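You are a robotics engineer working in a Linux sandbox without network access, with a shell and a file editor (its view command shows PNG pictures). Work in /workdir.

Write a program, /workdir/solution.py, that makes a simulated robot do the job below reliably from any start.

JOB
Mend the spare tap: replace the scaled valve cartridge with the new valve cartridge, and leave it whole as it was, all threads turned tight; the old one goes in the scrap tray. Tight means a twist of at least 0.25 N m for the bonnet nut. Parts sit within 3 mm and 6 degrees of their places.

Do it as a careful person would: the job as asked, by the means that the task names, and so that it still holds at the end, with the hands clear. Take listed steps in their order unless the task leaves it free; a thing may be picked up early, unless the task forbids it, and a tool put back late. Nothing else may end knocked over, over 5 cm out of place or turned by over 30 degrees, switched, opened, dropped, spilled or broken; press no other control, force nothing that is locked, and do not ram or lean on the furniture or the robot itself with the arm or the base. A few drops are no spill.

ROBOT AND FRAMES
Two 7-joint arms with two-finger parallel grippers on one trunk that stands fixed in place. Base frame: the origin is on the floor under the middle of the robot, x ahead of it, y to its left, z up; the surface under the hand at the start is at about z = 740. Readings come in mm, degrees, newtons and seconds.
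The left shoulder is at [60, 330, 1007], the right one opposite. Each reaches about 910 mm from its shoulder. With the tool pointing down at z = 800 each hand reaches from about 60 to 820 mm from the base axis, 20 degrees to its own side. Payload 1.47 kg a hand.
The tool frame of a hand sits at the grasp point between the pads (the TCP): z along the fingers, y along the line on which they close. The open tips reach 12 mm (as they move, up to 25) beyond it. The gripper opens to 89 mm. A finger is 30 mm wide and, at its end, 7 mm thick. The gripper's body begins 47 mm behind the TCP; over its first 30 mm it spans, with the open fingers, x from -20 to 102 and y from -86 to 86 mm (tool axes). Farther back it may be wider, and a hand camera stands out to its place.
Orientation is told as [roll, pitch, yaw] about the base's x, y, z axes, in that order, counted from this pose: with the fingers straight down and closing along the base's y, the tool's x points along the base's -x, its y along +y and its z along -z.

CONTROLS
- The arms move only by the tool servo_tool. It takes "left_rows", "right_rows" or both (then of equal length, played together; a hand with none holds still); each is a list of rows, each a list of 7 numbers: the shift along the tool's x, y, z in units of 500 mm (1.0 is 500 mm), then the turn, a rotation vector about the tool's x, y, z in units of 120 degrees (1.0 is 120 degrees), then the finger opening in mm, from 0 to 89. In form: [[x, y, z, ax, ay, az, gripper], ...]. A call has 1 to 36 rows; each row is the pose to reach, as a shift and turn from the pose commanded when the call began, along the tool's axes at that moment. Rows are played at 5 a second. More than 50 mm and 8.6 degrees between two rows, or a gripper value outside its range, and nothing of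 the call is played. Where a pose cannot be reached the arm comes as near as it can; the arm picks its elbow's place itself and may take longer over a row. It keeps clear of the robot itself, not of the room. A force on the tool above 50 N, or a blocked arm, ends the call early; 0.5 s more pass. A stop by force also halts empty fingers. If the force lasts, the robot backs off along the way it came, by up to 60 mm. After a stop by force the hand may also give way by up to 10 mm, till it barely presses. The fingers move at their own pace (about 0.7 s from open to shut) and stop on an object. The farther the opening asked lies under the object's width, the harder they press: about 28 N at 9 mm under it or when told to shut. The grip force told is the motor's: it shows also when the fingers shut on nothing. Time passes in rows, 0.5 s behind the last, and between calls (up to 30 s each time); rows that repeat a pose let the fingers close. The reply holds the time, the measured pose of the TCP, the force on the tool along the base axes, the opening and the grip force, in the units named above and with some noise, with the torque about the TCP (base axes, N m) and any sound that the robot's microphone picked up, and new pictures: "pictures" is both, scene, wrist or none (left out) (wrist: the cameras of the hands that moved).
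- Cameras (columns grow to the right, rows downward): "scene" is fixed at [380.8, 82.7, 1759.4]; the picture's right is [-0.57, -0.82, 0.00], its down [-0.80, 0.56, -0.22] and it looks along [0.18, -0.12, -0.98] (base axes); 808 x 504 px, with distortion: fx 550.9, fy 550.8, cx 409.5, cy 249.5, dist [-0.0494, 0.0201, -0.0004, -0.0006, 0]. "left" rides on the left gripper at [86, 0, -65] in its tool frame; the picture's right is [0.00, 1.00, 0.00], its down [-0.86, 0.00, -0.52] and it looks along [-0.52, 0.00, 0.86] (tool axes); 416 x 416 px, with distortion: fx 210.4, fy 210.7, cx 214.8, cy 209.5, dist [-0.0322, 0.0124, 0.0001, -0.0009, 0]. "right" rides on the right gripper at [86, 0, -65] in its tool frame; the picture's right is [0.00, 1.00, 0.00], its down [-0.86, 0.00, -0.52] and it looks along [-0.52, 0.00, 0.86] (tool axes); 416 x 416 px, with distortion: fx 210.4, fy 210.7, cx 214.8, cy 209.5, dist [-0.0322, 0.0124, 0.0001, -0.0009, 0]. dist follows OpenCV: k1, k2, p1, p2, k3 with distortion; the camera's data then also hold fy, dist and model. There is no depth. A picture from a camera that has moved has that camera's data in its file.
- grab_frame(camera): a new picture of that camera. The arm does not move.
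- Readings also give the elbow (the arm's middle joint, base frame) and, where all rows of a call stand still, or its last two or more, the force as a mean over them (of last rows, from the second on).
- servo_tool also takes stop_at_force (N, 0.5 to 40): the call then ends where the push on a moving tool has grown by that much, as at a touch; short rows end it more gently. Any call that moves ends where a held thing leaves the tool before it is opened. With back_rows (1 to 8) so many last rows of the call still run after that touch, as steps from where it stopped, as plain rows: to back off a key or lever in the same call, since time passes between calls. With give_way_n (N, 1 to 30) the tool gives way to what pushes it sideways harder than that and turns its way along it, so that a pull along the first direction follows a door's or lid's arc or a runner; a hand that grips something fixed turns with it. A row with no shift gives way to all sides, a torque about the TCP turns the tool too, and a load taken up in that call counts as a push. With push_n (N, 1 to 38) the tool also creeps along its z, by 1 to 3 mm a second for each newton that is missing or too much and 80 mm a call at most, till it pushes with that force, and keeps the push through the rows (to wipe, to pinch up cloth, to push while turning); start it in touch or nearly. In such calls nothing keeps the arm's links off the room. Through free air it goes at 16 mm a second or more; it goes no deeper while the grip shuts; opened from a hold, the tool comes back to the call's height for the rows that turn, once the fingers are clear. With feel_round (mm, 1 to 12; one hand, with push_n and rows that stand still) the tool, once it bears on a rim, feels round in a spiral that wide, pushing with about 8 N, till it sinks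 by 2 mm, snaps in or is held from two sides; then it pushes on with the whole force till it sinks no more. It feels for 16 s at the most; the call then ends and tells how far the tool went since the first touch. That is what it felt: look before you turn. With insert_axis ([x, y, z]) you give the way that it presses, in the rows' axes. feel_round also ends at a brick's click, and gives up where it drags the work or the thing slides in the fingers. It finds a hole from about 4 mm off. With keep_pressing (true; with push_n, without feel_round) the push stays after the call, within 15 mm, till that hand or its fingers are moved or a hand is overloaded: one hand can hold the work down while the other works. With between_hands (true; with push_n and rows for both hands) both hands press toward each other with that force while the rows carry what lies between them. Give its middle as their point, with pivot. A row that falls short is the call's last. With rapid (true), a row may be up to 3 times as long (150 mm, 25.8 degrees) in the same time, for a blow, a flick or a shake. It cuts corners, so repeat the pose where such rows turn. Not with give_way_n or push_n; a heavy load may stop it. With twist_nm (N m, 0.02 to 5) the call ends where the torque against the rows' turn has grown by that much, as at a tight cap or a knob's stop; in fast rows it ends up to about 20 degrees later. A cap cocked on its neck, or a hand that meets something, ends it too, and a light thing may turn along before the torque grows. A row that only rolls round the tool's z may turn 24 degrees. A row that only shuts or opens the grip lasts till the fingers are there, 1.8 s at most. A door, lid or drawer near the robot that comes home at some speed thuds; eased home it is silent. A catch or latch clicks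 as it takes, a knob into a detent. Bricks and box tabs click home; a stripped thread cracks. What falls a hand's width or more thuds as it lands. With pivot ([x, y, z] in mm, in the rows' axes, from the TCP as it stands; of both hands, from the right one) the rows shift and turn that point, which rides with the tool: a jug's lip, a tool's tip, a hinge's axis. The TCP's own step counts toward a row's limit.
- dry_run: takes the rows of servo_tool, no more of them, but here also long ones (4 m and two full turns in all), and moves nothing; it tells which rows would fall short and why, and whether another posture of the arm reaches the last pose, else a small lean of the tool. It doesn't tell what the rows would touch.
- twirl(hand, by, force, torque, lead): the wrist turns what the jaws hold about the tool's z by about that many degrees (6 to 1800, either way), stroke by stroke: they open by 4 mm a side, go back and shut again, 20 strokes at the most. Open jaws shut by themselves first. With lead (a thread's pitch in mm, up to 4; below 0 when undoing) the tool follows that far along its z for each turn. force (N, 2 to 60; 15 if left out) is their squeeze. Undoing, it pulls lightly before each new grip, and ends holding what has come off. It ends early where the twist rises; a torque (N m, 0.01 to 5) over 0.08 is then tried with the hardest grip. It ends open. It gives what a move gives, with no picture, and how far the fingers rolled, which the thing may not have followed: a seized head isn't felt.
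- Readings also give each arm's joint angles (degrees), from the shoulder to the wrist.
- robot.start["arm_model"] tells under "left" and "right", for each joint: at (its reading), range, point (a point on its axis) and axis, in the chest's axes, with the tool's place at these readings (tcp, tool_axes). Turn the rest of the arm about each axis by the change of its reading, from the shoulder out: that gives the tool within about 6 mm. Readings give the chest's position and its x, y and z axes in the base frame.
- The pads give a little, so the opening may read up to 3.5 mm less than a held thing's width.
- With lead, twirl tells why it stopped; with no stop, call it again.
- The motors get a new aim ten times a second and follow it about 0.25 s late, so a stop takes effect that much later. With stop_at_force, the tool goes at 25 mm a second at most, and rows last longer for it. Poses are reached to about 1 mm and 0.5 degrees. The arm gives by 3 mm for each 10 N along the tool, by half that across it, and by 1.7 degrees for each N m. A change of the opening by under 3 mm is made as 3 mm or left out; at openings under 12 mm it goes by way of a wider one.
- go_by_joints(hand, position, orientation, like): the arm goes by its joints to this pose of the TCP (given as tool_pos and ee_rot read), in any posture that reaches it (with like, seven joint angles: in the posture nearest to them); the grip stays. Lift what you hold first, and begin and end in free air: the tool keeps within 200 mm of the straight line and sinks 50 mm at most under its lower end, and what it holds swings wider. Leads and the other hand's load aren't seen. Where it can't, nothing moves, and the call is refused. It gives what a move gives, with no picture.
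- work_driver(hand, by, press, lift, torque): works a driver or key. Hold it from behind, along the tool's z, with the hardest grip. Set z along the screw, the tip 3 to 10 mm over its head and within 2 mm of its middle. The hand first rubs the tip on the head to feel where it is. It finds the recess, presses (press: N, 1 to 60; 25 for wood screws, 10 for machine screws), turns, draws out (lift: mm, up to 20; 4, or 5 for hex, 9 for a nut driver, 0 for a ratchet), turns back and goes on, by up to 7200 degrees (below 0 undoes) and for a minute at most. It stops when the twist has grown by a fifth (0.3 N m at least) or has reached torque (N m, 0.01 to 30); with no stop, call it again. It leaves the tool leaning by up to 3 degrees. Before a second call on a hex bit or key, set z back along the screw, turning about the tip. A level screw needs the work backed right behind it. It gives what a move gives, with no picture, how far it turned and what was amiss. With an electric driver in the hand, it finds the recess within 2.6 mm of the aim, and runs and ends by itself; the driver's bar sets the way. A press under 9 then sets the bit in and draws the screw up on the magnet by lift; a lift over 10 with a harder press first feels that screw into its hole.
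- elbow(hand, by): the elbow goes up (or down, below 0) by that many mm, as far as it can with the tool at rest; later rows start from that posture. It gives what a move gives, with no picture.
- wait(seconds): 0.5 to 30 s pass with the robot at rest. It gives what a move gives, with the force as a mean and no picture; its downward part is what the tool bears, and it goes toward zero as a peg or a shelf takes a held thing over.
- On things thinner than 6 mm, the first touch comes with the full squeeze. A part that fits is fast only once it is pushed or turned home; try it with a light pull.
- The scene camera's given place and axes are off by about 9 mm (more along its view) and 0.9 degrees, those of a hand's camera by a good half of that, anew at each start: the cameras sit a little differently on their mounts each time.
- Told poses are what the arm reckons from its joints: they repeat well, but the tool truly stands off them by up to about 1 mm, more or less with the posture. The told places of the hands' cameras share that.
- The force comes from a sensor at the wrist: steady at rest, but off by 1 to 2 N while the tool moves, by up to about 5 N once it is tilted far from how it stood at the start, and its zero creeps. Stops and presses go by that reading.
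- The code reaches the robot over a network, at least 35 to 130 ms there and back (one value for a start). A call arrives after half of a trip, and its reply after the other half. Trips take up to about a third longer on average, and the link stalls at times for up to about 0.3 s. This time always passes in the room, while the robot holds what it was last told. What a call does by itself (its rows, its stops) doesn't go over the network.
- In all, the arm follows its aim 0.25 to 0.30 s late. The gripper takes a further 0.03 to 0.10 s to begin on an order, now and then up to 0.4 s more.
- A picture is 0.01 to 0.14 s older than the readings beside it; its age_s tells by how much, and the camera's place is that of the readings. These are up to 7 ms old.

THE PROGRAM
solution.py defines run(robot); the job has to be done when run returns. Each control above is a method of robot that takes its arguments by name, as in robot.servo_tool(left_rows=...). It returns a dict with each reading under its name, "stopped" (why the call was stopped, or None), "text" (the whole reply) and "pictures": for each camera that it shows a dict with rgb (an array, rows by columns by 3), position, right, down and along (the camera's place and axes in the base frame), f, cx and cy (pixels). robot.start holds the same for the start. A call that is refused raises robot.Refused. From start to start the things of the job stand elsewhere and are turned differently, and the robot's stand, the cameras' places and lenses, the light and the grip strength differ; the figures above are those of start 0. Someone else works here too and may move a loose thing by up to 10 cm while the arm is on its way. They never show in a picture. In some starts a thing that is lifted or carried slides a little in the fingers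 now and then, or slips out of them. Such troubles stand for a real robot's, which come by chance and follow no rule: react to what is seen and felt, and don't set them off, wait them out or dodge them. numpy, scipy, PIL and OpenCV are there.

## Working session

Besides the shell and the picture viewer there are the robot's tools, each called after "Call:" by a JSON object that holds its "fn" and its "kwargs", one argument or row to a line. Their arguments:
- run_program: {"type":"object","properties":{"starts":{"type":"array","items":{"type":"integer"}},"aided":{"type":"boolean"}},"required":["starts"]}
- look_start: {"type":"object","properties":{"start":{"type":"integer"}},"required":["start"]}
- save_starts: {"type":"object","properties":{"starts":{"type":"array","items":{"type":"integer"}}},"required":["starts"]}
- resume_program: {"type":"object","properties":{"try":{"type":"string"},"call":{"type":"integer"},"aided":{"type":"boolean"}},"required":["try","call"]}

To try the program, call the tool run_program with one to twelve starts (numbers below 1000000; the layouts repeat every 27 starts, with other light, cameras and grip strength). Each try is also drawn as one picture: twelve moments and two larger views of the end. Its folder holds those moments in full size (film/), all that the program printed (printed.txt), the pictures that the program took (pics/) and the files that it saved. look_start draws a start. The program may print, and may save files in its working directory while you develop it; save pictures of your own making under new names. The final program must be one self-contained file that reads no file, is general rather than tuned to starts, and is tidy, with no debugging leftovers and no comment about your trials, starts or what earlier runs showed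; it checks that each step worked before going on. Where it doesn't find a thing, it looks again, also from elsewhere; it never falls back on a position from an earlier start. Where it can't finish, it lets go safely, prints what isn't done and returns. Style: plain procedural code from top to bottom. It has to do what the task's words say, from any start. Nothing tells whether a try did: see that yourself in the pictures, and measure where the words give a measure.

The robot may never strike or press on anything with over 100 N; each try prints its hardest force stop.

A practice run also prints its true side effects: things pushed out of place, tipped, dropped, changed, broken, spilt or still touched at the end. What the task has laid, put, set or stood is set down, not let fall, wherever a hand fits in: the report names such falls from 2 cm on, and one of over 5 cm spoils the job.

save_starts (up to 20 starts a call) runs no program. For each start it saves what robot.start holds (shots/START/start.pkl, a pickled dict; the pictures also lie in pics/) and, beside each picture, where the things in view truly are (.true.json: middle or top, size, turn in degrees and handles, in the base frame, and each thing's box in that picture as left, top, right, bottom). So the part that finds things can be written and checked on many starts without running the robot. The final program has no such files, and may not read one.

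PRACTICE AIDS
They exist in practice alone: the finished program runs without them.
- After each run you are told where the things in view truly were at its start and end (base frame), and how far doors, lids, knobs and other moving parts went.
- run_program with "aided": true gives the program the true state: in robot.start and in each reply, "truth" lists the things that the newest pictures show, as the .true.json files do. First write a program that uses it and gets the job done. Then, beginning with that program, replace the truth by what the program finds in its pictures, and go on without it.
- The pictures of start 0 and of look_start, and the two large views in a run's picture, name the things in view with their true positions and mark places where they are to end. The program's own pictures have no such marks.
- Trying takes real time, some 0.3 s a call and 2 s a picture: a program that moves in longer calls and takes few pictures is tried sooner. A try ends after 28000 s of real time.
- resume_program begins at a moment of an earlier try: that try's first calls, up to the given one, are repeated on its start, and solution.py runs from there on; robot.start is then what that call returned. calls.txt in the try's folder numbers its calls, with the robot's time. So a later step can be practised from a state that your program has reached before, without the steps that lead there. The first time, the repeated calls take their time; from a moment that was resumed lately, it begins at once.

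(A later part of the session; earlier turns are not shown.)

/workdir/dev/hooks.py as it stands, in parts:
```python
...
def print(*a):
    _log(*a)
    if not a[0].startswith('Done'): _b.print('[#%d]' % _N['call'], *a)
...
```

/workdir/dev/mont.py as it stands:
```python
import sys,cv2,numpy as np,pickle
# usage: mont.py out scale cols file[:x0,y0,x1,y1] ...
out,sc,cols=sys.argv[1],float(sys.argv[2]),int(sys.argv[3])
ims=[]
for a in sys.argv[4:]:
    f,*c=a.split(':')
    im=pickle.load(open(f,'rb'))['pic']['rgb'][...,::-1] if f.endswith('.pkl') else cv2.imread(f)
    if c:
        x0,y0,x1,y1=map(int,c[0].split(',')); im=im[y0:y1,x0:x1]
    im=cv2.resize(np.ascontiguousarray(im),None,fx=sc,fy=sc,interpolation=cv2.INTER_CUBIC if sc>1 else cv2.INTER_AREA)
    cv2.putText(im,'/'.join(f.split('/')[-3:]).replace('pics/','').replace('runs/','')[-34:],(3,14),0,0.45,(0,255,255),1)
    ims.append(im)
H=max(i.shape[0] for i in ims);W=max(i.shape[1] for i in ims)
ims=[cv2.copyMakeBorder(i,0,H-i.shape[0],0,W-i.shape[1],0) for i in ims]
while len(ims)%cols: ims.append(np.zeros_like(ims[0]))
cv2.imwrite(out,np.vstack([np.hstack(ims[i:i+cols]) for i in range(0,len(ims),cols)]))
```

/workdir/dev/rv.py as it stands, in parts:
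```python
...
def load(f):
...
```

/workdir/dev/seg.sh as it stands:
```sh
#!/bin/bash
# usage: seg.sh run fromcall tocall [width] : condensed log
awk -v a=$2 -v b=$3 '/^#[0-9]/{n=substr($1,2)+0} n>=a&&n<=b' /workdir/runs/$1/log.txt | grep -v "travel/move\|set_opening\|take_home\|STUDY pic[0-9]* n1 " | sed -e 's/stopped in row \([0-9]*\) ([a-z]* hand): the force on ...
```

View /workdir/view/head.png

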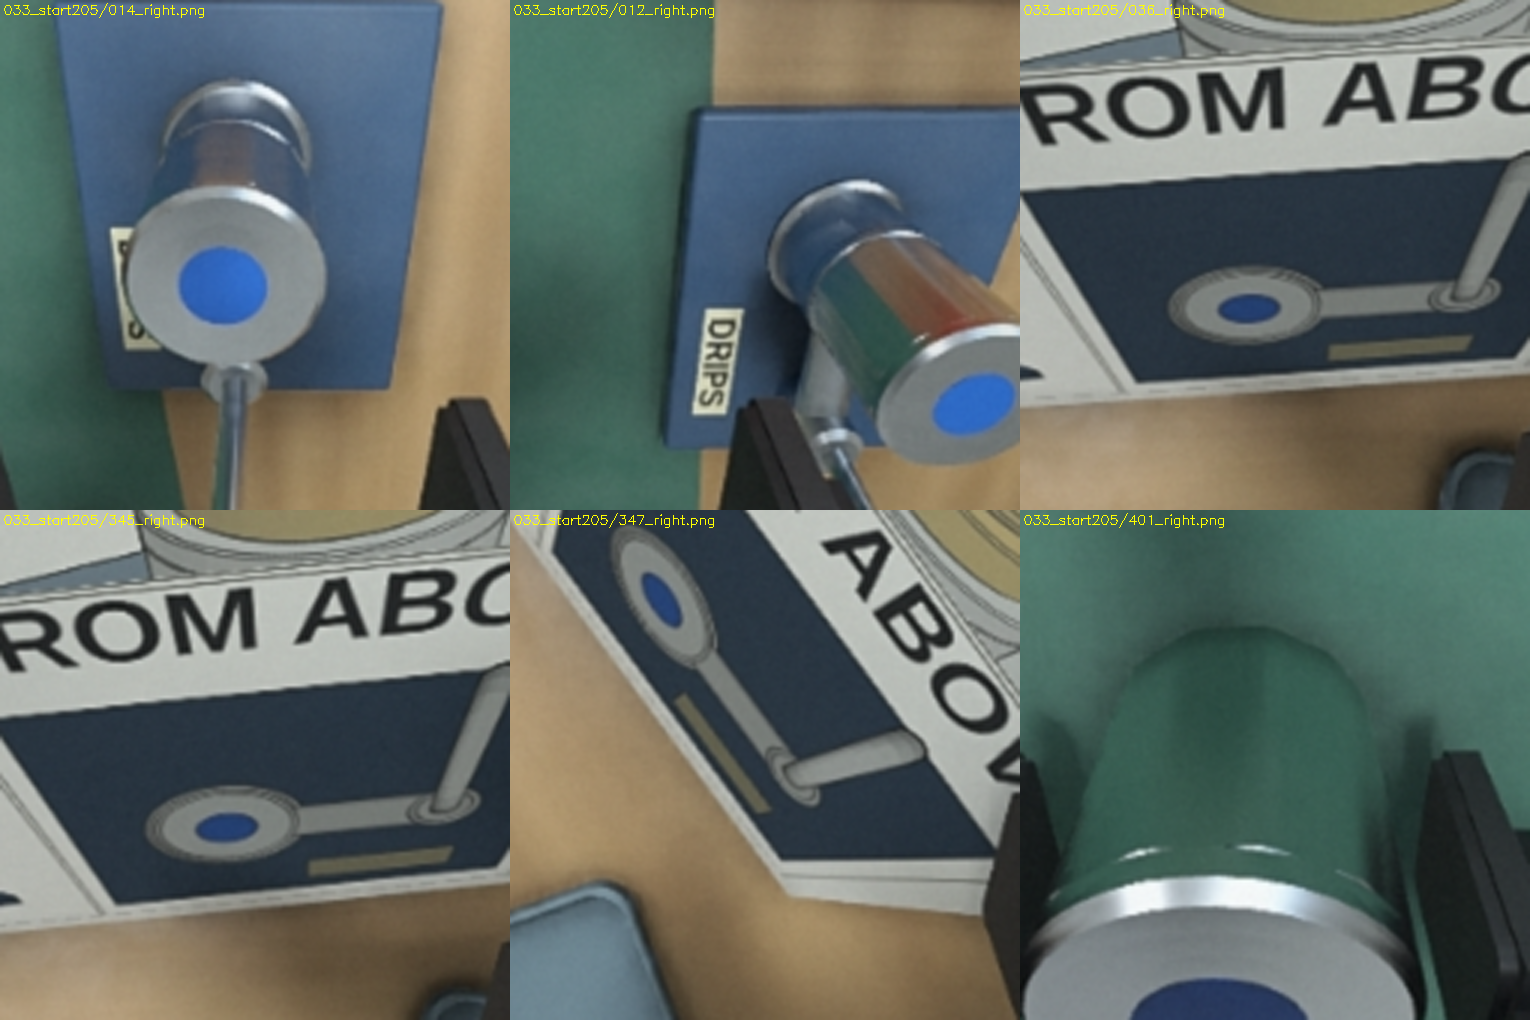

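```bash
cd /workdir; cat runs/032_start4/printed.txt | cut -c1-200; dev/seg.sh 032_start4 825 880 170
```

```text
[#209] OK new visit_tap row 1 -> [74, -138, 13] tilt 90, 118 s
[#229] Setback: the new cartridge is not on the tap.
[#286] OK new visit_tap row 2 -> [-32, -105, 12] tilt 90, 148 s
[#355] OK new visit_tap row 1 -> [81, -103, 13] tilt 90, 154 s
[#443] OK nut leave_tap row 1 -> [-24, -48, 30] tilt 0, 115 s
[#497] Setback: the bonnet nut stands the other way up.
[#538] OK nut visit_tap row 1 -> [4, -87, 19] tilt 90, 202 s
[#558] Setback: the bonnet nut is not on the tap.
[#610] OK nut visit_tap row 3 -> [60, -196, 14] tilt 180, 143 s
[#750] OK head leave_tap row 1 -> [-202, -109, 26] tilt 90, 159 s
[#817] OK head visit_tap row 1 -> [-13, -235, 26] tilt 90, 142 s
[#838] Setback: the tap head is not on the tap.
[#873] LOST head visit_tap row 3 -> [27, -269, 26] tilt 90: no hand can take the tap head where it lies
[#873] Stopped: no hand can take the tap head where it lies. Not done: press the tap head on.
#826 t1624 r visit_tap/move 601.3 -0.2 930.3 | -0.2 0.0 -74.2 |F -0.4 -0.5 -0.5 |w 0.0 21.4  
Setback the tap head slipped out of the fingers
#828 t1626 r let_go/leave_tap/nudge 601.2 -0.2 930.3 | -0.2 0.0 -74.2 |F -0.4 -0.4 -0.4 |w 20.0 0.1  
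#829 t1628 r let_go/leave_tap/move 479.8 5.9 929.2 | 0.1 0.0 -74.2 |F -1.0 -0.4 -0.6 |w 20.0 0.0  
   FIT pic150 extract/visit_tap/see_tap plate 1.57 [613.6 -30.5 752. ] up 1.0 head -74 axis err [0.4 0.2] yaw err 0.6
#832 t1630 r extract/visit_tap/move 601.5 -1.3 930.4 | 0.0 0.1 -74.2 |F -0.7 -0.6 0.1 |w 71.9 0.0  
   FIT pic151 extract/visit_tap/see_tap plate 1.70 [612.6 -32.1 752. ] up 1.0 head -76 axis err [ 0.1 -1.2] yaw err -0.6
   FIT pic151 take_off/extract/learn_axis head 0.36 [590.1  -8.8 827. ] up 1.0 head 0 err [243.1  87.2  61. ] tt 90 yaw -42.0
#834 t1632 r take_off/extract/move 600.7 -2.6 899.4 | 0.1 0.0 -75.5 |F -0.8 -0.4 -0.8 |w 71.9 0.0  
#835 t1632 r take_off/extract/move 601.2 -2.2 899.9 | 0.2 0.1 -75.4 |F -0.5 -0.4 -0.2 |w 71.9 0.0  
#836 t1638 r extract/lower/nudge 601.4 -2.3 837.2 | 0.2 0.1 -75.4 |F -0.8 -0.2 -0.1 |w 71.9 0.1  
Setback: the tap head is not on the tap.
#839 t1643 r let_go/leave_tap/nudge 601.3 -2.3 931.3 | -0.2 0.1 -75.8 |F -0.7 0.0 0.1 |w 71.5 0.0  
#840 t1644 r let_go/leave_tap/move 480.0 7.5 928.7 | 0.3 0.0 -75.4 |F -1.0 -0.1 0.3 |w 71.5 0.0  
   STUDY pic154 n2 head 0.53 [600.5 -56.5 777.5] up 0.0 head 17 err [253.5  39.5  11.5] tt 90 yaw -42.0
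   STUDY pic156 n2 head 0.51 [641.6 -42.6 777.5] up 0.0 head -74 err [294.6  53.4  11.5] tt 90 yaw -42.0
   STUDY pic158 n2 head 0.41 [662.2 -67.  777.5] up 0.0 head 14 err [315.2  29.   11.5] tt 90 yaw -42.0
   STUDY pic160 n2 head 0.43 [570.  -11.8 777.5] up 0.0 head 19 err [223.   84.2  11.5] tt 90 yaw -42.0
   STUDY pic154 n2 head 0.53 [600.5 -56.5 777.5] up 0.0 head 17 err [253.5  39.5  11.5] tt 90 yaw -42.0
LOST head visit_tap row 3 -> [27, -269, 26] tilt 90: no hand can take the tap head where it lies
Stopped: no hand can take the tap head where it lies. Not done: press the tap head on.
```

```bash
cd /workdir; cat runs/032_start7/printed.txt | cut -c1-200; dev/seg.sh 032_start7 465 530 170
```

```text
[#181] Setback: the new cartridge is not on the tap.
[#227] OK new visit_tap row 3 -> [-3, -216, 13] tilt 90, 157 s
[#250] Setback: the new cartridge is not on the tap.
[#299] OK new visit_tap row 3 -> [100, -182, 13] tilt 90, 143 s
[#368] OK new visit_tap row 1 -> [-25, -270, 12] tilt 90, 143 s
[#449] OK nut visit_tap row 1 -> [-22, -60, 30] tilt 0, 92 s
[#471] Setback: the bonnet nut is not on the tap.
[#503] Setback: the fingers missed the bonnet nut.
[#519] Setback: the fingers missed the bonnet nut.
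[#535] Setback: the fingers missed the bonnet nut.
[#552] Setback: the bonnet nut is not where it was.
[#569] Setback: the bonnet nut is not where it was.
[#586] Setback: the bonnet nut is not where it was.
[#603] Setback: the bonnet nut is not where it was.
[#603] LOST nut visit_tap row 2 -> [-64, -130, 14] tilt 0: it went wrong too often
[#603] Stopped: it went wrong too often. Not done: screw the bonnet nut on tight; press the tap head on.
#465 t852 r extract/visit_tap/move 555.5 -133.5 930.4 | 0.0 0.0 -89.3 |F 0.3 -0.6 0.2 |w 60.0 0.1  
   FIT pic77 extract/visit_tap/see_tap plate 1.69 [ 555.6 -166.9  752. ] up 1.0 head -91 axis err [-0.9 -0.7] yaw err 0.3
#467 t853 r take_off/extract/move 552.6 -135.5 899.9 | -0.2 0.0 -90.8 |F 0.6 -0.6 0.0 |w 60.0 0.0  
#468 t854 r take_off/extract/move 553.4 -135.2 899.9 | 0.3 0.0 -90.8 |F 0.2 -0.9 0.0 |w 60.0 0.1  
#469 t860 r extract/lower/nudge 553.7 -136.0 832.6 | 0.2 0.0 -90.8 |F 0.4 -0.6 0.4 |w 60.0 0.1  
Setback: the bonnet nut is not on the tap.
#472 t863 r let_go/leave_tap/nudge 553.2 -134.9 930.2 | 0.2 0.0 -90.8 |F 0.2 -0.6 0.2 |w 60.0 0.1  
#473 t865 r let_go/leave_tap/move 438.8 -94.6 929.2 | 0.0 0.0 -90.8 |F 0.7 -1.1 0.1 |w 60.0 0.1  
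   STUDY pic80 n2 nut 0.62 [ 513.4 -192.8  772. ] up 0.0 head -1 err [  89.4 -122.8   18. ] tt 0 yaw -94.0
   STUDY pic82 n2 nut 0.30 [ 611.6 -554.7  760. ] up 0.0 head 85 err [ 187.6 -484.7    6. ] tt 0 yaw -94.0
   STUDY pic85 n2 nut 1.22 [423.1 -68.2 754.5] up 1.0 head 0 err [-0.9  1.8  0.5] tt 0 yaw -94.0
   STUDY pic85 n2 nut 1.22 [423.1 -68.2 754.5] up 1.0 head 0 err [-0.9  1.8  0.5] tt 0 yaw -94.0
   FIT pic86 fetch/pick/recheck nut 1.55 [422.4 -70.7 754.5] up 1.0 head 0 err [-1.6 -0.7  0.5] tt 0 yaw -94.0
   FIT pic86 fetch/pick/recheck nut 1.37 [422.4 -71.4 754.5] up -1.0 head 0 err [-1.6 -1.4  0.5] tt 0 yaw -94.0
#501 t922 r fetch/pick/move 422.9 -70.6 836.6 | 0.1 0.0 -90.8 |F 0.4 -0.5 0.4 |w 54.8 0.1  
#502 t924 r pick/lower/nudge 423.1 -70.7 820.2 | 0.0 0.0 -90.7 |F 0.2 -0.7 0.9 |w 55.1 0.6  STOP
#503 t925 r pick/lower/nudge 423.3 -70.7 820.2 | 0.0 0.0 -90.7 |F 0.3 -0.9 1.0 |w 54.8 0.2  STOP
Setback: the fingers missed the bonnet nut.
#504 t926 r let_go/nudge 422.9 -70.4 850.3 | -0.1 0.1 -90.8 |F 0.3 -0.5 0.1 |w 54.8 0.0  
   STUDY pic89 n2 nut 1.24 [421.7 -69.3 754.5] up 1.0 head 0 err [-2.3  0.7  0.5] tt 0 yaw -94.0
   STUDY pic89 n2 nut 1.24 [421.7 -69.3 754.5] up 1.0 head 0 err [-2.3  0.7  0.5] tt 0 yaw -94.0
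   FIT pic90 fetch/pick/recheck nut 1.09 [423.4 -70.7 754.5] up 1.0 head 0 err [-0.6 -0.7  0.5] tt 0 yaw -94.0
   FIT pic90 fetch/pick/recheck nut 0.94 [423.9 -71.3 754.5] up -1.0 head 0 err [-0.1 -1.3  0.5] tt 0 yaw -94.0
#517 t952 r fetch/pick/move 423.3 -69.6 836.6 | -0.2 0.1 -60.9 |F 0.0 -0.6 0.1 |w 54.8 0.0  
#518 t954 r pick/lower/nudge 423.2 -70.2 820.1 | -0.3 0.1 -60.9 |F 0.5 -0.6 0.7 |w 54.8 0.0  STOP
#519 t955 r pick/lower/nudge 423.3 -70.1 820.1 | -0.3 0.1 -60.9 |F 0.1 -0.8 3.1 |w 54.8 0.5  STOP
Setback: the fingers missed the bonnet nut.
#520 t956 r let_go/nudge 423.0 -69.7 849.5 | -0.2 0.1 -60.9 |F 0.4 -0.4 0.2 |w 54.8 0.0  
   STUDY pic93 n2 nut 1.25 [422.  -69.2 754.5] up 1.0 head 0 err [-2.   0.8  0.5] tt 0 yaw -94.0
   STUDY pic93 n2 nut 1.25 [422.  -69.2 754.5] up 1.0 head 0 err [-2.   0.8  0.5] tt 0 yaw -94.0
```

```bash
cd /workdir; ls runs/032_start4/15[2-9]*.pkl runs/032_start7/08[3-9]*.pkl; python3 dev/mont.py view/a.png 1 3 runs/032_start4/152*.pkl:100,50,600,504 runs/032_start7/083*.pkl:100,50,600,504 runs/032_start7/084*.pkl runs/032_start7/085*.pkl runs/032_start7/086*.pkl runs/032_start7/090*.pkl; python3 - <<'E'
import pickle,glob,numpy as np
np.set_printoptions(suppress=True,precision=1)
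for f in (glob.glob('runs/032_start7/086*.pkl')[0], glob.glob('runs/032_start4/152*.pkl')[0]):
    d=pickle.load(open(f,'rb')); print(f); print({k:v[0] for k,v in d['things'].items()}); print({k:(v['centre'],v['tilt']) for k,v in d['truth'].items() if 'centre' in v})
E
```

```text
runs/032_start4/152_scene_fetch-locate-overviews.pkl
runs/032_start4/153_right_locate-sightings-view_of.pkl
runs/032_start4/154_right_locate-sightings-view_of.pkl
runs/032_start4/155_right_locate-sightings-view_of.pkl
runs/032_start4/156_right_locate-sightings-view_of.pkl
runs/032_start4/157_right_locate-sightings-view_of.pkl
runs/032_start4/158_right_locate-sightings-view_of.pkl
runs/032_start4/159_right_locate-sightings-view_of.pkl
runs/032_start7/083_right_fetch-locate-overviews.pkl
runs/032_start7/084_right_locate-sightings-view_of.pkl
runs/032_start7/085_right_locate-sightings-view_of.pkl
runs/032_start7/086_right_fetch-pick-recheck.pkl
runs/032_start7/087_scene_fetch-locate-overviews.pkl
runs/032_start7/088_right_locate-sightings-view_of.pkl
runs/032_start7/089_right_locate-sightings-view_of.pkl
runs/032_start7/086_right_fetch-pick-recheck.pkl
{'plate': array([ 555.6, -166.9,  752. ]), 'tray': array([766.6,  65.2, 770. ]), 'old': array([767.6,  65.3, 772.2]), 'nut': array([423.1, -68.2, 754.5])}Traceback (most recent call last):
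  File "/workdir/dev/mont.py", line 7, in <module>
    im=pickle.load(open(f,'rb'))['pic']['rgb'][...,::-1] if f.endswith('.pkl') else cv2.imread(f)
                   ~~~~^^^^^^^^
FileNotFoundError: [Errno 2] No such file or directory: 'runs/032_start4/152*.pkl'
Traceback (most recent call last):
  File "<stdin>", line 4, in <module>
KeyError: 'tilt'
```

View /workdir/view/a.png

```text
The path /workdir/view/a.png does not exist. Please provide a valid path.
```

```bash
cd /workdir; python3 dev/mont.py view/a.png 1 3 $(ls runs/032_start4/152*.pkl):100,50,600,504 $(ls runs/032_start7/079*.pkl | head -1) $(ls runs/032_start7/078*.pkl):100,50,600,504 runs/032_start7/085*.pkl runs/032_start7/086*.pkl runs/032_start7/090*.pkl; python3 - <<'E'
import pickle,glob,numpy as np
np.set_printoptions(suppress=True,precision=1)
for f in sorted(glob.glob('runs/032_start7/*.pkl'))[:87]:
    d=pickle.load(open(f,'rb')); t=d['truth'].get('tap head',{}); print(f[16:60], d['things'].get('head',[None])[0], t.get('centre'), t.get('tilt'))
E
```

```text
001_scene_survey.pkl None [554.0, -135.0, 827.0] 0
002_left_survey-calibrate.pkl None [554.0, -135.0, 827.0] 0
003_right_survey-calibrate.pkl None [554.0, -135.0, 827.0] 0
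004_right_extract-visit_tap-see_tap.pkl None [554.0, -135.0, 827.0] 0
005_right_extract-visit_tap-see_tap.pkl None [554.0, -135.0, 827.0] 0
006_right_park-set_down-recheck.pkl [400.9 -59.  769.1] [401.0, -58.0, 769.0] 0
007_right_extract-visit_tap-see_tap.pkl [400.  -58.6 769.1] [401.0, -58.0, 769.0] 0
008_right_extract-visit_tap-see_tap.pkl [400.  -58.6 769.1] [401.0, -58.0, 769.0] 0
009_right_park-set_down-recheck.pkl [400.  -58.6 769.1] [401.0, -58.0, 769.0] 0
010_right_extract-visit_tap-see_tap.pkl [400.  -58.6 769.1] [401.0, -58.0, 769.0] 0
011_right_extract-visit_tap-see_tap.pkl [400.  -58.6 769.1] [401.0, -58.0, 769.0] 0
012_right_park-set_down-recheck.pkl [400.  -58.6 769.1] [401.0, -58.0, 769.0] 0
013_left_scrap-pick-recheck.pkl [400.  -58.6 769.1] [401.0, -58.0, 769.0] 0
014_left_scrap-pick-recheck.pkl [400.  -58.6 769.1] [401.0, -58.0, 769.0] 0
015_left_scrap-put_in_tray.pkl [400.  -58.6 769.1] [401.0, -58.0, 769.0] 0
016_left_put_in_tray-set_down-recheck.pkl [400.  -58.6 769.1] [401.0, -58.0, 769.0] 0
017_right_fetch-pick-recheck.pkl [400.  -58.6 769.1] [401.0, -58.0, 769.0] 0
018_right_fetch-pick-recheck.pkl [400.  -58.6 769.1] [401.0, -58.0, 769.0] 0
019_right_fetch-pick-recheck.pkl [400.  -58.6 769.1] [401.0, -58.0, 769.0] 0
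020_right_visit_tap-see_tap.pkl [400.  -58.6 769.1] [401.0, -58.0, 769.0] 0
021_right_extract-visit_tap-see_tap.pkl [400.  -58.6 769.1] [401.0, -58.0, 769.0] 0
022_right_extract-visit_tap-see_tap.pkl [400.  -58.6 769.1] [401.0, -58.0, 769.0] 0
023_scene_fetch-locate-overviews.pkl [400.  -58.6 769.1] [401.0, -58.0, 769.0] 0
024_right_locate-sightings-view_of.pkl [400.  -58.6 769.1] [401.0, -58.0, 769.0] 0
025_right_locate-sightings-view_of.pkl [400.  -58.6 769.1] [401.0, -58.0, 769.0] 0
026_left_bring_within_reach-pick-recheck.pkl [400.  -58.6 769.1] [401.0, -58.0, 769.0] 0
027_left_park-set_down-recheck.pkl [400.  -58.6 769.1] [401.0, -58.0, 769.0] 0
028_right_fetch-pick-recheck.pkl [400.  -58.6 769.1] [401.0, -58.0, 769.0] 0
029_right_fetch-pick-recheck.pkl [400.  -58.6 769.1] [401.0, -58.0, 769.0] 0
030_right_park-set_down-recheck.pkl [400.  -58.6 769.1] [401.0, -58.0, 769.0] 0
031_right_fetch-pick-recheck.pkl [400.  -58.6 769.1] [401.0, -58.0, 769.0] 0
032_right_fetch-pick-recheck.pkl [400.  -58.6 769.1] [401.0, -58.0, 769.0] 0
033_right_visit_tap-see_tap.pkl [400.  -58.6 769.1] [401.0, -58.0, 769.0] 0
034_right_extract-visit_tap-see_tap.pkl [400.  -58.6 769.1] [401.0, -58.0, 769.0] 0
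035_right_extract-visit_tap-see_tap.pkl [400.  -58.6 769.1] [401.0, -58.0, 769.0] 0
036_scene_fetch-locate-overviews.pkl [400.  -58.6 769.1] [401.0, -58.0, 769.0] 0
037_right_locate-sightings-view_of.pkl [400.  -58.6 769.1] [401.0, -58.0, 769.0] 0
038_right_locate-sightings-view_of.pkl [400.  -58.6 769.1] [401.0, -58.0, 769.0] 0
039_left_bring_within_reach-pick-recheck.pkl [400.  -58.6 769.1] [401.0, -58.0, 769.0] 0
040_left_park-set_down-recheck.pkl [400.  -58.6 769.1] [401.0, -58.0, 769.0] 0
041_right_fetch-pick-recheck.pkl [400.  -58.6 769.1] [401.0, -58.0, 769.0] 0
042_right_fetch-pick-recheck.pkl [400.  -58.6 769.1] [401.0, -58.0, 769.0] 0
043_right_park-set_down-recheck.pkl [400.  -58.6 769.1] [401.0, -58.0, 769.0] 0
044_right_fetch-pick-recheck.pkl [400.  -58.6 769.1] [401.0, -58.0, 769.0] 0
045_right_fetch-pick-recheck.pkl [400.  -58.6 769.1] [401.0, -58.0, 769.0] 0
046_right_visit_tap-see_tap.pkl [400.  -58.6 769.1] [401.0, -58.0, 769.0] 0
047_scene_fetch-locate-overviews.pkl [400.  -58.6 769.1] [401.0, -58.0, 769.0] 0
048_right_locate-sightings-view_of.pkl [400.  -58.6 769.1] [401.0, -58.0, 769.0] 0
049_right_locate-sightings-view_of.pkl [400.  -58.6 769.1] [401.0, -58.0, 769.0] 0
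050_left_bring_within_reach-pick-recheck.pkl [400.  -58.6 769.1] [401.0, -58.0, 769.0] 0
051_left_park-set_down-recheck.pkl [400.  -58.6 769.1] [401.0, -58.0, 769.0] 0
052_right_bring_within_reach-pick-recheck.pk [400.  -58.6 769.1] [401.0, -58.0, 769.0] 0
053_right_park-set_down-recheck.pkl [400.  -58.6 769.1] [401.0, -58.0, 769.0] 0
054_right_fetch-pick-recheck.pkl [400.  -58.6 769.1] [401.0, -58.0, 769.0] 0
055_right_fetch-pick-recheck.pkl [400.  -58.6 769.1] [401.0, -58.0, 769.0] 0
056_right_park-set_down-recheck.pkl [400.  -58.6 769.1] [401.0, -58.0, 769.0] 0
057_right_fetch-pick-recheck.pkl [400.  -58.6 769.1] [401.0, -58.0, 769.0] 0
058_right_fetch-pick-recheck.pkl [400.  -58.6 769.1] [401.0, -58.0, 769.0] 0
059_right_put_on-visit_tap-see_tap.pkl [400.  -58.6 769.1] [401.0, -58.0, 769.0] 0
060_right_put_on-visit_tap-see_tap.pkl [400.  -58.6 769.1] [401.0, -58.0, 769.0] 0
061_right_fetch-pick-recheck.pkl [400.  -58.6 769.1] [401.0, -58.0, 769.0] 0
062_right_fetch-pick-recheck.pkl [400.  -58.6 769.1] [401.0, -58.0, 769.0] 0
063_right_visit_tap-see_tap.pkl [400.  -58.6 769.1] [401.0, -58.0, 769.0] 0
064_scene_fetch-locate-overviews.pkl [400.  -58.6 769.1] [401.0, -58.0, 769.0] 0
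065_right_locate-sightings-view_of.pkl [400.  -58.6 769.1] [401.0, -58.0, 769.0] 0
066_right_locate-sightings-view_of.pkl [400.  -58.6 769.1] [401.0, -58.0, 769.0] 0
067_right_bring_within_reach-pick-recheck.pk [400.  -58.6 769.1] [401.0, -58.0, 769.0] 0
068_right_bring_within_reach-pick-recheck.pk [400.  -58.6 769.1] [401.0, -58.0, 769.0] 0
069_right_park-set_down-recheck.pkl [400.  -58.6 769.1] [401.0, -58.0, 769.0] 0
070_right_fetch-pick-recheck.pkl [400.  -58.6 769.1] [401.0, -58.0, 769.0] 0
071_right_fetch-pick-recheck.pkl [400.  -58.6 769.1] [401.0, -58.0, 769.0] 0
072_right_park-set_down-recheck.pkl [400.  -58.6 769.1] [401.0, -58.0, 769.0] 0
073_right_fetch-pick-recheck.pkl [400.  -58.6 769.1] [401.0, -58.0, 769.0] 0
074_right_fetch-pick-recheck.pkl [400.  -58.6 769.1] [401.0, -58.0, 769.0] 0
075_right_visit_tap-see_tap.pkl [400.  -58.6 769.1] [401.0, -58.0, 769.0] 0
076_right_extract-visit_tap-see_tap.pkl [400.  -58.6 769.1] [381.0, -53.0, 769.0] 0
077_right_extract-visit_tap-see_tap.pkl [400.  -58.6 769.1] [381.0, -53.0, 769.0] 0
078_scene_fetch-locate-overviews.pkl [400.  -58.6 769.1] [381.0, -53.0, 769.0] 0
079_right_locate-sightings-view_of.pkl [400.  -58.6 769.1] [381.0, -53.0, 769.0] 0
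080_right_locate-sightings-view_of.pkl [400.  -58.6 769.1] [381.0, -53.0, 769.0] 0
081_right_locate-sightings-view_of.pkl [400.  -58.6 769.1] [381.0, -53.0, 769.0] 0
082_right_locate-sightings-view_of.pkl [400.  -58.6 769.1] [381.0, -53.0, 769.0] 0
083_right_fetch-locate-overviews.pkl [400.  -58.6 769.1] [381.0, -53.0, 769.0] 0
084_right_locate-sightings-view_of.pkl [400.  -58.6 769.1] [381.0, -53.0, 769.0] 0
085_right_locate-sightings-view_of.pkl [400.  -58.6 769.1] [381.0, -53.0, 769.0] 0
086_right_fetch-pick-recheck.pkl None [381.0, -53.0, 769.0] 0
087_scene_fetch-locate-overviews.pkl None [381.0, -53.0, 769.0] 0
```

View /workdir/view/a.png

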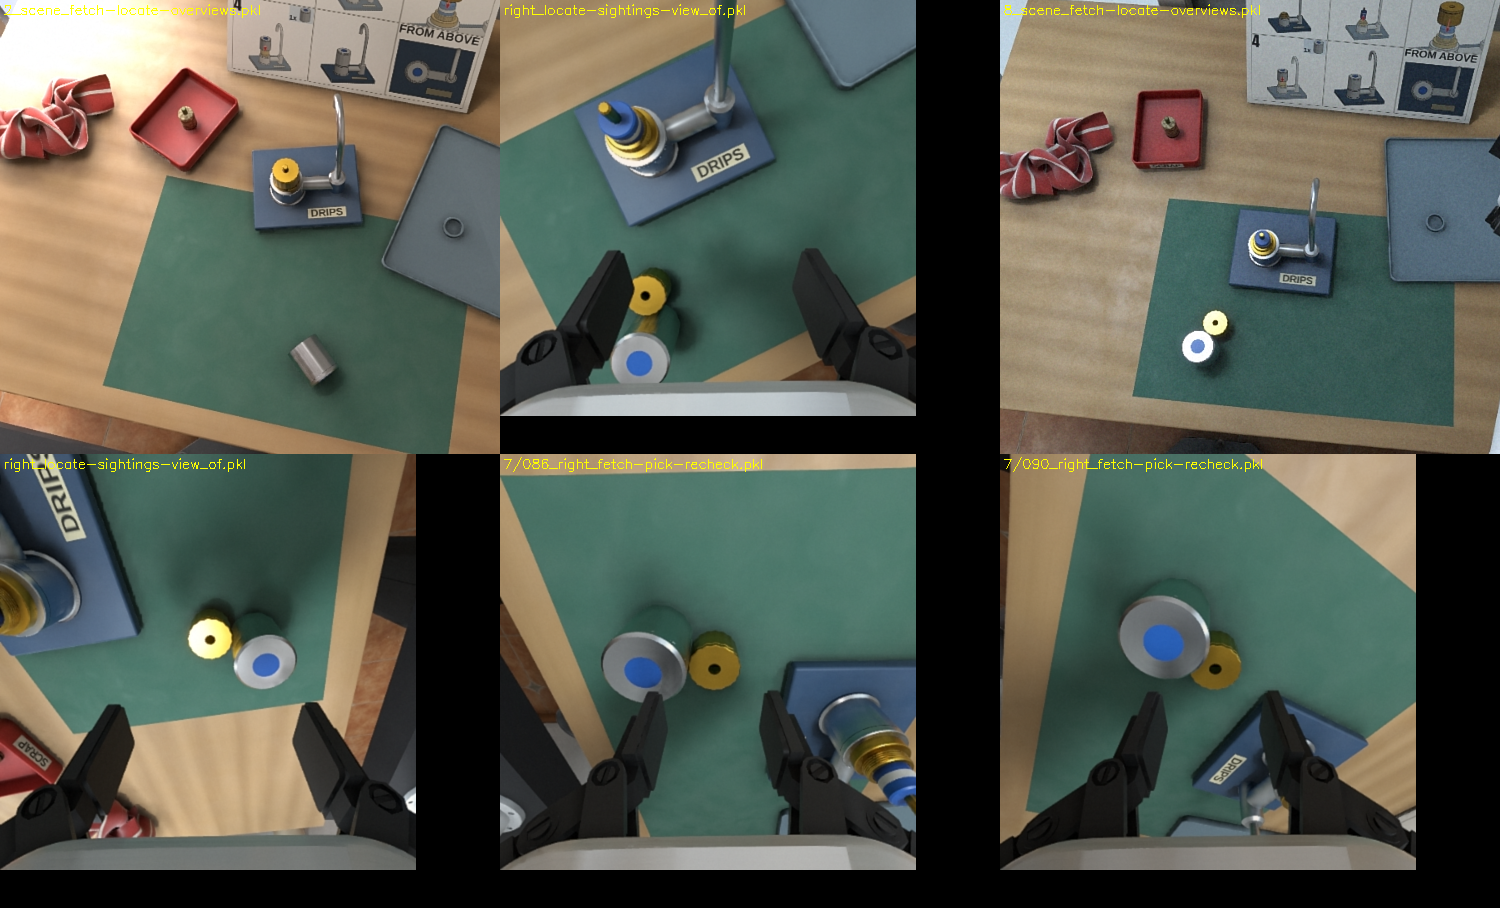

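```bash
cd /workdir; grep -n "STUDY pic152" runs/032_start4/log.txt | cut -c1-160; echo; cat runs/032_start8/printed.txt | cut -c1-200;  dev/seg.sh 032_start8 225 260 170; echo; cat runs/032_start13/printed.txt | cut -c1-200; dev/seg.sh 032_start13 590 660 170 | grep -v "^#"
```

```text
992:   STUDY pic152 n1 head 0.62 [667.  -49.7 777.5] up 0.0 head 99 err [320.   46.3  11.5] truth tilt 90 yaw -42.0
993:   STUDY pic152 n1 head 0.56 [571.4   9.  777.5] up 0.0 head -165 err [224.4 105.   11.5] truth tilt 90 yaw -42.0
994:   STUDY pic152 n1 head 0.53 [642.4   3.9 777.5] up 0.0 head 26 err [295.4  99.9  11.5] truth tilt 90 yaw -42.0
995:   STUDY pic152 n1 head 0.67 [630.9  -5.3 781. ] up -1.0 head 0 err [283.9  90.7  15. ] truth tilt 90 yaw -42.0
996:   STUDY pic152 n1 head 0.51 [715.5 154.1 769.5] up 0.0 head -19 err [368.5 250.1   3.5] truth tilt 90 yaw -42.0
997:   STUDY pic152 n1 head 0.62 [ 365.8 -108.   765.5] up 0.0 head -44 err [ 18.8 -12.   -0.5] truth tilt 90 yaw -42.0
998:   STUDY pic152 n1 head 0.64 [ 364.  -105.9  765.5] up 0.0 head -134 err [17.  -9.9 -0.5] truth tilt 90 yaw -42.0
999:   STUDY pic152 n1 head 0.67 [ 665.8 -636.6  765.5] up 0.0 head 40 err [ 318.8 -540.6   -0.5] truth tilt 90 yaw -42.0
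1000:   STUDY pic152 n1 head 0.36 [ 591.9 -273.2  773. ] up 1.0 head 0 err [ 244.9 -177.2    7. ] truth tilt 90 yaw -42.0
1001:   STUDY pic152 n1 head 0.66 [ 666.3 -636.8  765.5] up 0.0 head 40 err [ 319.3 -540.8   -0.5] truth tilt 90 yaw -42.0
1002:   STUDY pic152 n1 head 0.65 [594.5 -74.2 777.5] up 0.0 head -156 err [247.5  21.8  11.5] truth tilt 90 yaw -42.0
1003:   STUDY pic152 n1 head 0.55 [ 662.3 -631.7  765.5] up 0.0 head 41 err [ 315.3 -535.7   -0.5] truth tilt 90 yaw -42.0
1004:   STUDY pic152 n1 head 0.67 [631.   -5.2 781. ] up -1.0 head 0 err [284.   90.8  15. ] truth tilt 90 yaw -42.0

[#229] OK new leave_tap row 0 -> [-124, 104, 12] tilt 90, 173 s
[#249] LOST new visit_tap row 1 -> [2, -139, 13] tilt 90: no hand can take the new cartridge where it lies
[#249] Stopped: no hand can take the new cartridge where it lies. Not done: put the new cartridge in; screw the bonnet nut on tight; press the tap head on.
#225 t436 r set_down/lower/nudge 499.6 -320.4 789.4 | 0.1 0.1 -106.4 |F -0.1 -0.4 0.6 |w 24.9 28.4  STOP
#226 t437 r set_down/lower/nudge 500.0 -320.3 789.4 | 0.1 0.1 -106.4 |F -0.1 -0.2 0.7 |w 24.9 27.6  STOP
#228 t439 r park/set_down/nudge 499.3 -320.1 859.8 | 0.2 0.1 -106.4 |F -0.2 -0.2 0.3 |w 39.7 0.0  
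   FIT pic32 park/set_down/recheck new 1.65 [ 499.5 -320.2  768.3] up 1.0 head 21 err [-0.5 -0.2  0.3] tt 0 yaw 13.0
OK new leave_tap row 0 -> [-124, 104, 12] tilt 90, 173 s
   FIT pic33 fetch/pick/recheck new 1.66 [ 499.7 -320.1  768.3] up 1.0 head 21 err [-0.3 -0.1  0.3] tt 0 yaw 13.0
#231 t440 r fetch/pick/move 500.2 -319.9 858.5 | -0.5 -0.1 -106.0 |F -0.3 0.0 0.2 |w 39.7 0.0  
#232 t447 r pick/lower/nudge 499.9 -319.9 789.2 | -0.6 -0.1 -105.9 |F 0.0 -0.2 0.4 |w 39.7 0.0  
   FIT pic34 fetch/pick/recheck new 1.51 [ 499.4 -319.7  768.3] up 1.0 head 21 err [-0.6  0.3  0.3] tt 0 yaw 13.0
#235 t449 r fetch/pick/nudge 500.1 -319.8 859.8 | -0.4 -0.1 -105.9 |F -0.4 -0.1 0.2 |w 24.9 28.0  
   FIT pic35 visit_tap/see_tap/check_hold new 1.67 [547.6 -46.6 908.7] up 1.0 head 45 err [-0.4 -0.6  0.7] tt 1 yaw 13.0
   FIT pic35 visit_tap/see_tap plate 1.69 [ 642.2 -148.1  752. ] up 1.0 head -106 axis err [ 0.2 -0.5] yaw err 0.1
#238 t454 r visit_tap/move 621.8 -99.7 930.3 | -0.2 0.2 -106.0 |F -0.2 -0.3 0.3 |w 0.0 22.2  heard: thud
Setback the new cartridge slipped out of the fingers
   STUDY pic38 n2 new 1.44 [511.9 -82.1 752.5] up 0.0 head -128 err [-0.1 -0.1 -0.5] tt 90 yaw 141.0
   STUDY pic38 n2 new 1.44 [511.9 -82.1 752.5] up 0.0 head -128 err [-0.1 -0.1 -0.5] tt 90 yaw 141.0
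LOST new visit_tap row 1 -> [2, -139, 13] tilt 90: no hand can take the new cartridge where it lies
Stopped: no hand can take the new cartridge where it lies. Not done: put the new cartridge in; screw the bonnet nut on tight; press the tap head on.

[#101] Setback: the bonnet nut slipped out of the fingers.
[#205] Setback: the new cartridge is not on the tap.
[#267] OK new visit_tap row 2 -> [-59, -91, 13] tilt 90, 192 s
[#298] Setback: the new cartridge slipped out of the fingers.
[#348] OK new visit_tap row 1 -> [271, -213, 13] tilt 90, 182 s
[#407] OK , 124 s
[#485] Setback: the bonnet nut slipped out of the fingers.
[#585] OK nut visit_tap row 1 -> [-29, -124, 14] tilt 180, 328 s
[#643] LOST nut leave_tap row 1 -> [-39, -55, 30] tilt 0: the bonnet nut was not found
[#643] Stopped: the bonnet nut was not found. Not done: screw the bonnet nut on tight; press the tap head on.
   FIT pic98 visit_tap/see_tap/check_hold nut 1.67 [487.2   5.  917.1] up 1.0 head 33 err [ 0.2 -1.  -0.9] tt 0 yaw 62.0
   FIT pic98 visit_tap/see_tap plate 1.44 [600.7 -74.5 752. ] up 1.0 head -93 axis err [1.8 1.8] yaw err 0.5
   FIT pic99 visit_tap/see_tap/check_hold nut 1.61 [599.5 -41.9 917.8] up 1.0 head 83 err [-0.5 -0.9 -1.2] tt 0 yaw 63.0
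   FIT pic99 visit_tap/see_tap plate 1.60 [598.5 -75.5 752. ] up 1.0 head -95 axis err [0.3 0.8] yaw err -0.7
Setback the bonnet nut slipped out of the fingers
   STUDY pic102 n2 nut 0.95 [540.6   3.2 754.5] up 1.0 head 0 err [ -6.4   3.2 -15.5] tt 0 yaw 67.0
   STUDY pic104 n2 nut 0.43 [440.1  12.8 760. ] up 0.0 head -70 err [-106.9   12.8  -10. ] tt 0 yaw 67.0
   STUDY pic106 n2 nut 0.45 [671.4 239.5 764. ] up 0.0 head 107 err [124.4 239.5  -6. ] tt 0 yaw 67.0
   STUDY pic110 n2 nut 0.99 [547.2  -0.3 772. ] up 0.0 head 57 err [ 0.2 -0.3  2. ] tt 0 yaw 67.0
LOST nut leave_tap row 1 -> [-39, -55, 30] tilt 0: the bonnet nut was not found
Stopped: the bonnet nut was not found. Not done: screw the bonnet nut on tight; press the tap head on.
```

```bash
cd /workdir; cat > dev/t8.py <<'E'
import re,glob,numpy as np,sys
from collections import defaultdict
R=defaultdict(list)
for f in sorted(glob.glob('runs/0[23]*/log.txt')):
    seen=set()
    for l in open(f):
        m=re.match(r'\s+STUDY pic(\d+) n2 (\w+) ([\d.]+) \[([^\]]*)\] up (\S+).*err \[([^\]]*)\] truth tilt (\d+)',l)
        if m and (m[1],m[2]) not in seen:
            seen.add((m[1],m[2]))
            e=np.array(m[6].split(),float); p=np.array(m[4].split(),float)
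            R[m[2],np.hypot(*e[:2])<15].append((float(m[3]),int(m[7]),f[5:-8],m[1],round(e[2])))
for k in sorted(R):
    v=sorted(R[k]); print(k,len(v))
    if k[1]: print('   low', v[:12]); print('  pct',np.percentile([x[0] for x in v],[10,25,50,75,90]))
    else: print('   high', v[-10:])
E
python3 dev/t8.py; python3 dev/mont.py view/a.png 1 3 $(ls runs/032_start13/100*.pkl):100,50,600,504 runs/032_start13/10[12]*.pkl runs/032_start13/109*.pkl runs/032_start13/110*.pkl runs/032_start8/038*.pkl
```

```text
('head', np.False_) 26
   high [(0.51, 90, '020_start15', '22', 12), (0.51, 90, '032_start4', '120', 12), (0.51, 90, '032_start4', '137', 12), (0.51, 90, '032_start4', '156', 12), (0.53, 90, '032_start4', '124', 12), (0.53, 90, '032_start4', '154', 12), (0.54, 90, '020_start15', '79', 4), (0.54, 180, '020_start17', '56', 748), (0.55, 90, '031_start101', '12', 12), (0.6, 90, '020_start15', '77', 15)]
('head', np.True_) 12
   low [(0.59, 90, '020_start15', '17', 0), (0.68, 90, '031_start101', '8', 0), (0.69, 90, '032_start0', '121', 0), (0.73, 90, '032_start0', '145', 0), (0.85, 90, '020_start15', '75', 0), (0.9, 90, '020_start16', '20', 0), (0.98, 90, '032_start4', '122', 0), (0.98, 90, '032_start4', '141', 0), (1.32, 0, '031_start103', '32', 0), (1.38, 0, '020_start14', '58', 0), (1.42, 0, '020_start17', '16', 0), (1.44, 0, '020_start14', '17', 0)]
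  pct [0.681 0.72  0.94  1.335 1.416]
('new', np.True_) 27
   low [(1.4, 90, '020_start15', '106', 0), (1.44, 90, '032_start8', '38', 0), (1.45, 90, '032_start0', '35', 0), (1.47, 90, '032_start13', '40', 0), (1.48, 90, '032_start0', '23', 0), (1.49, 90, '032_start7', '38', 0), (1.5, 90, '032_start14', '54', 0), (1.51, 90, '032_start0', '49', 0), (1.52, 90, '032_start7', '25', 0), (1.53, 90, '020_start17', '106', 0), (1.56, 90, '020_start17', '33', 0), (1.56, 90, '032_start13', '44', 0)]
  pct [1.462 1.505 1.58  1.63  1.66 ]
('nut', np.False_) 12
   high [(0.41, 90, '032_start14', '96', 740), (0.41, 180, '032_start13', '76', 6), (0.42, 90, '032_start14', '98', 740), (0.43, 0, '032_start13', '104', -10), (0.45, 0, '032_start13', '106', -6), (0.46, 180, '032_start13', '78', 10), (0.49, 90, '032_start14', '102', 740), (0.57, 90, '032_start14', '94', 752), (0.62, 0, '032_start7', '80', 18), (0.65, 90, '032_start14', '105', 752)]
('nut', np.True_) 32
   low [(0.95, 0, '032_start13', '102', -16), (0.99, 0, '032_start13', '110', 2), (1.04, 151, '020_start16', '51', -2), (1.05, 81, '020_start16', '110', -10), (1.14, 180, '032_start13', '74', 0), (1.15, 81, '020_start16', '106', -5), (1.2, 0, '031_start108', '26', 0), (1.21, 0, '031_start111', '26', 0), (1.22, 0, '032_start0', '108', 0), (1.22, 0, '032_start7', '112', 0), (1.22, 0, '032_start7', '85', 0), (1.23, 0, '032_start7', '97', 0)]
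  pct [1.059  1.2175 1.245  1.355  1.469 ]
('old', np.True_) 8
   low [(1.29, 90, '030_start22', '14', 0), (1.45, 80, '020_start17', '47', -4), (1.49, 90, '020_start15', '67', 0), (1.5, 90, '020_start15', '117', 0), (1.62, 0, '020_start14', '86', 0), (1.63, 0, '031_start109', '14', 0), (1.63, 90, '020_start16', '137', 0), (1.67, 0, '020_start14', '49', 0)]
  pct [1.402 1.48  1.56  1.63  1.642]
```

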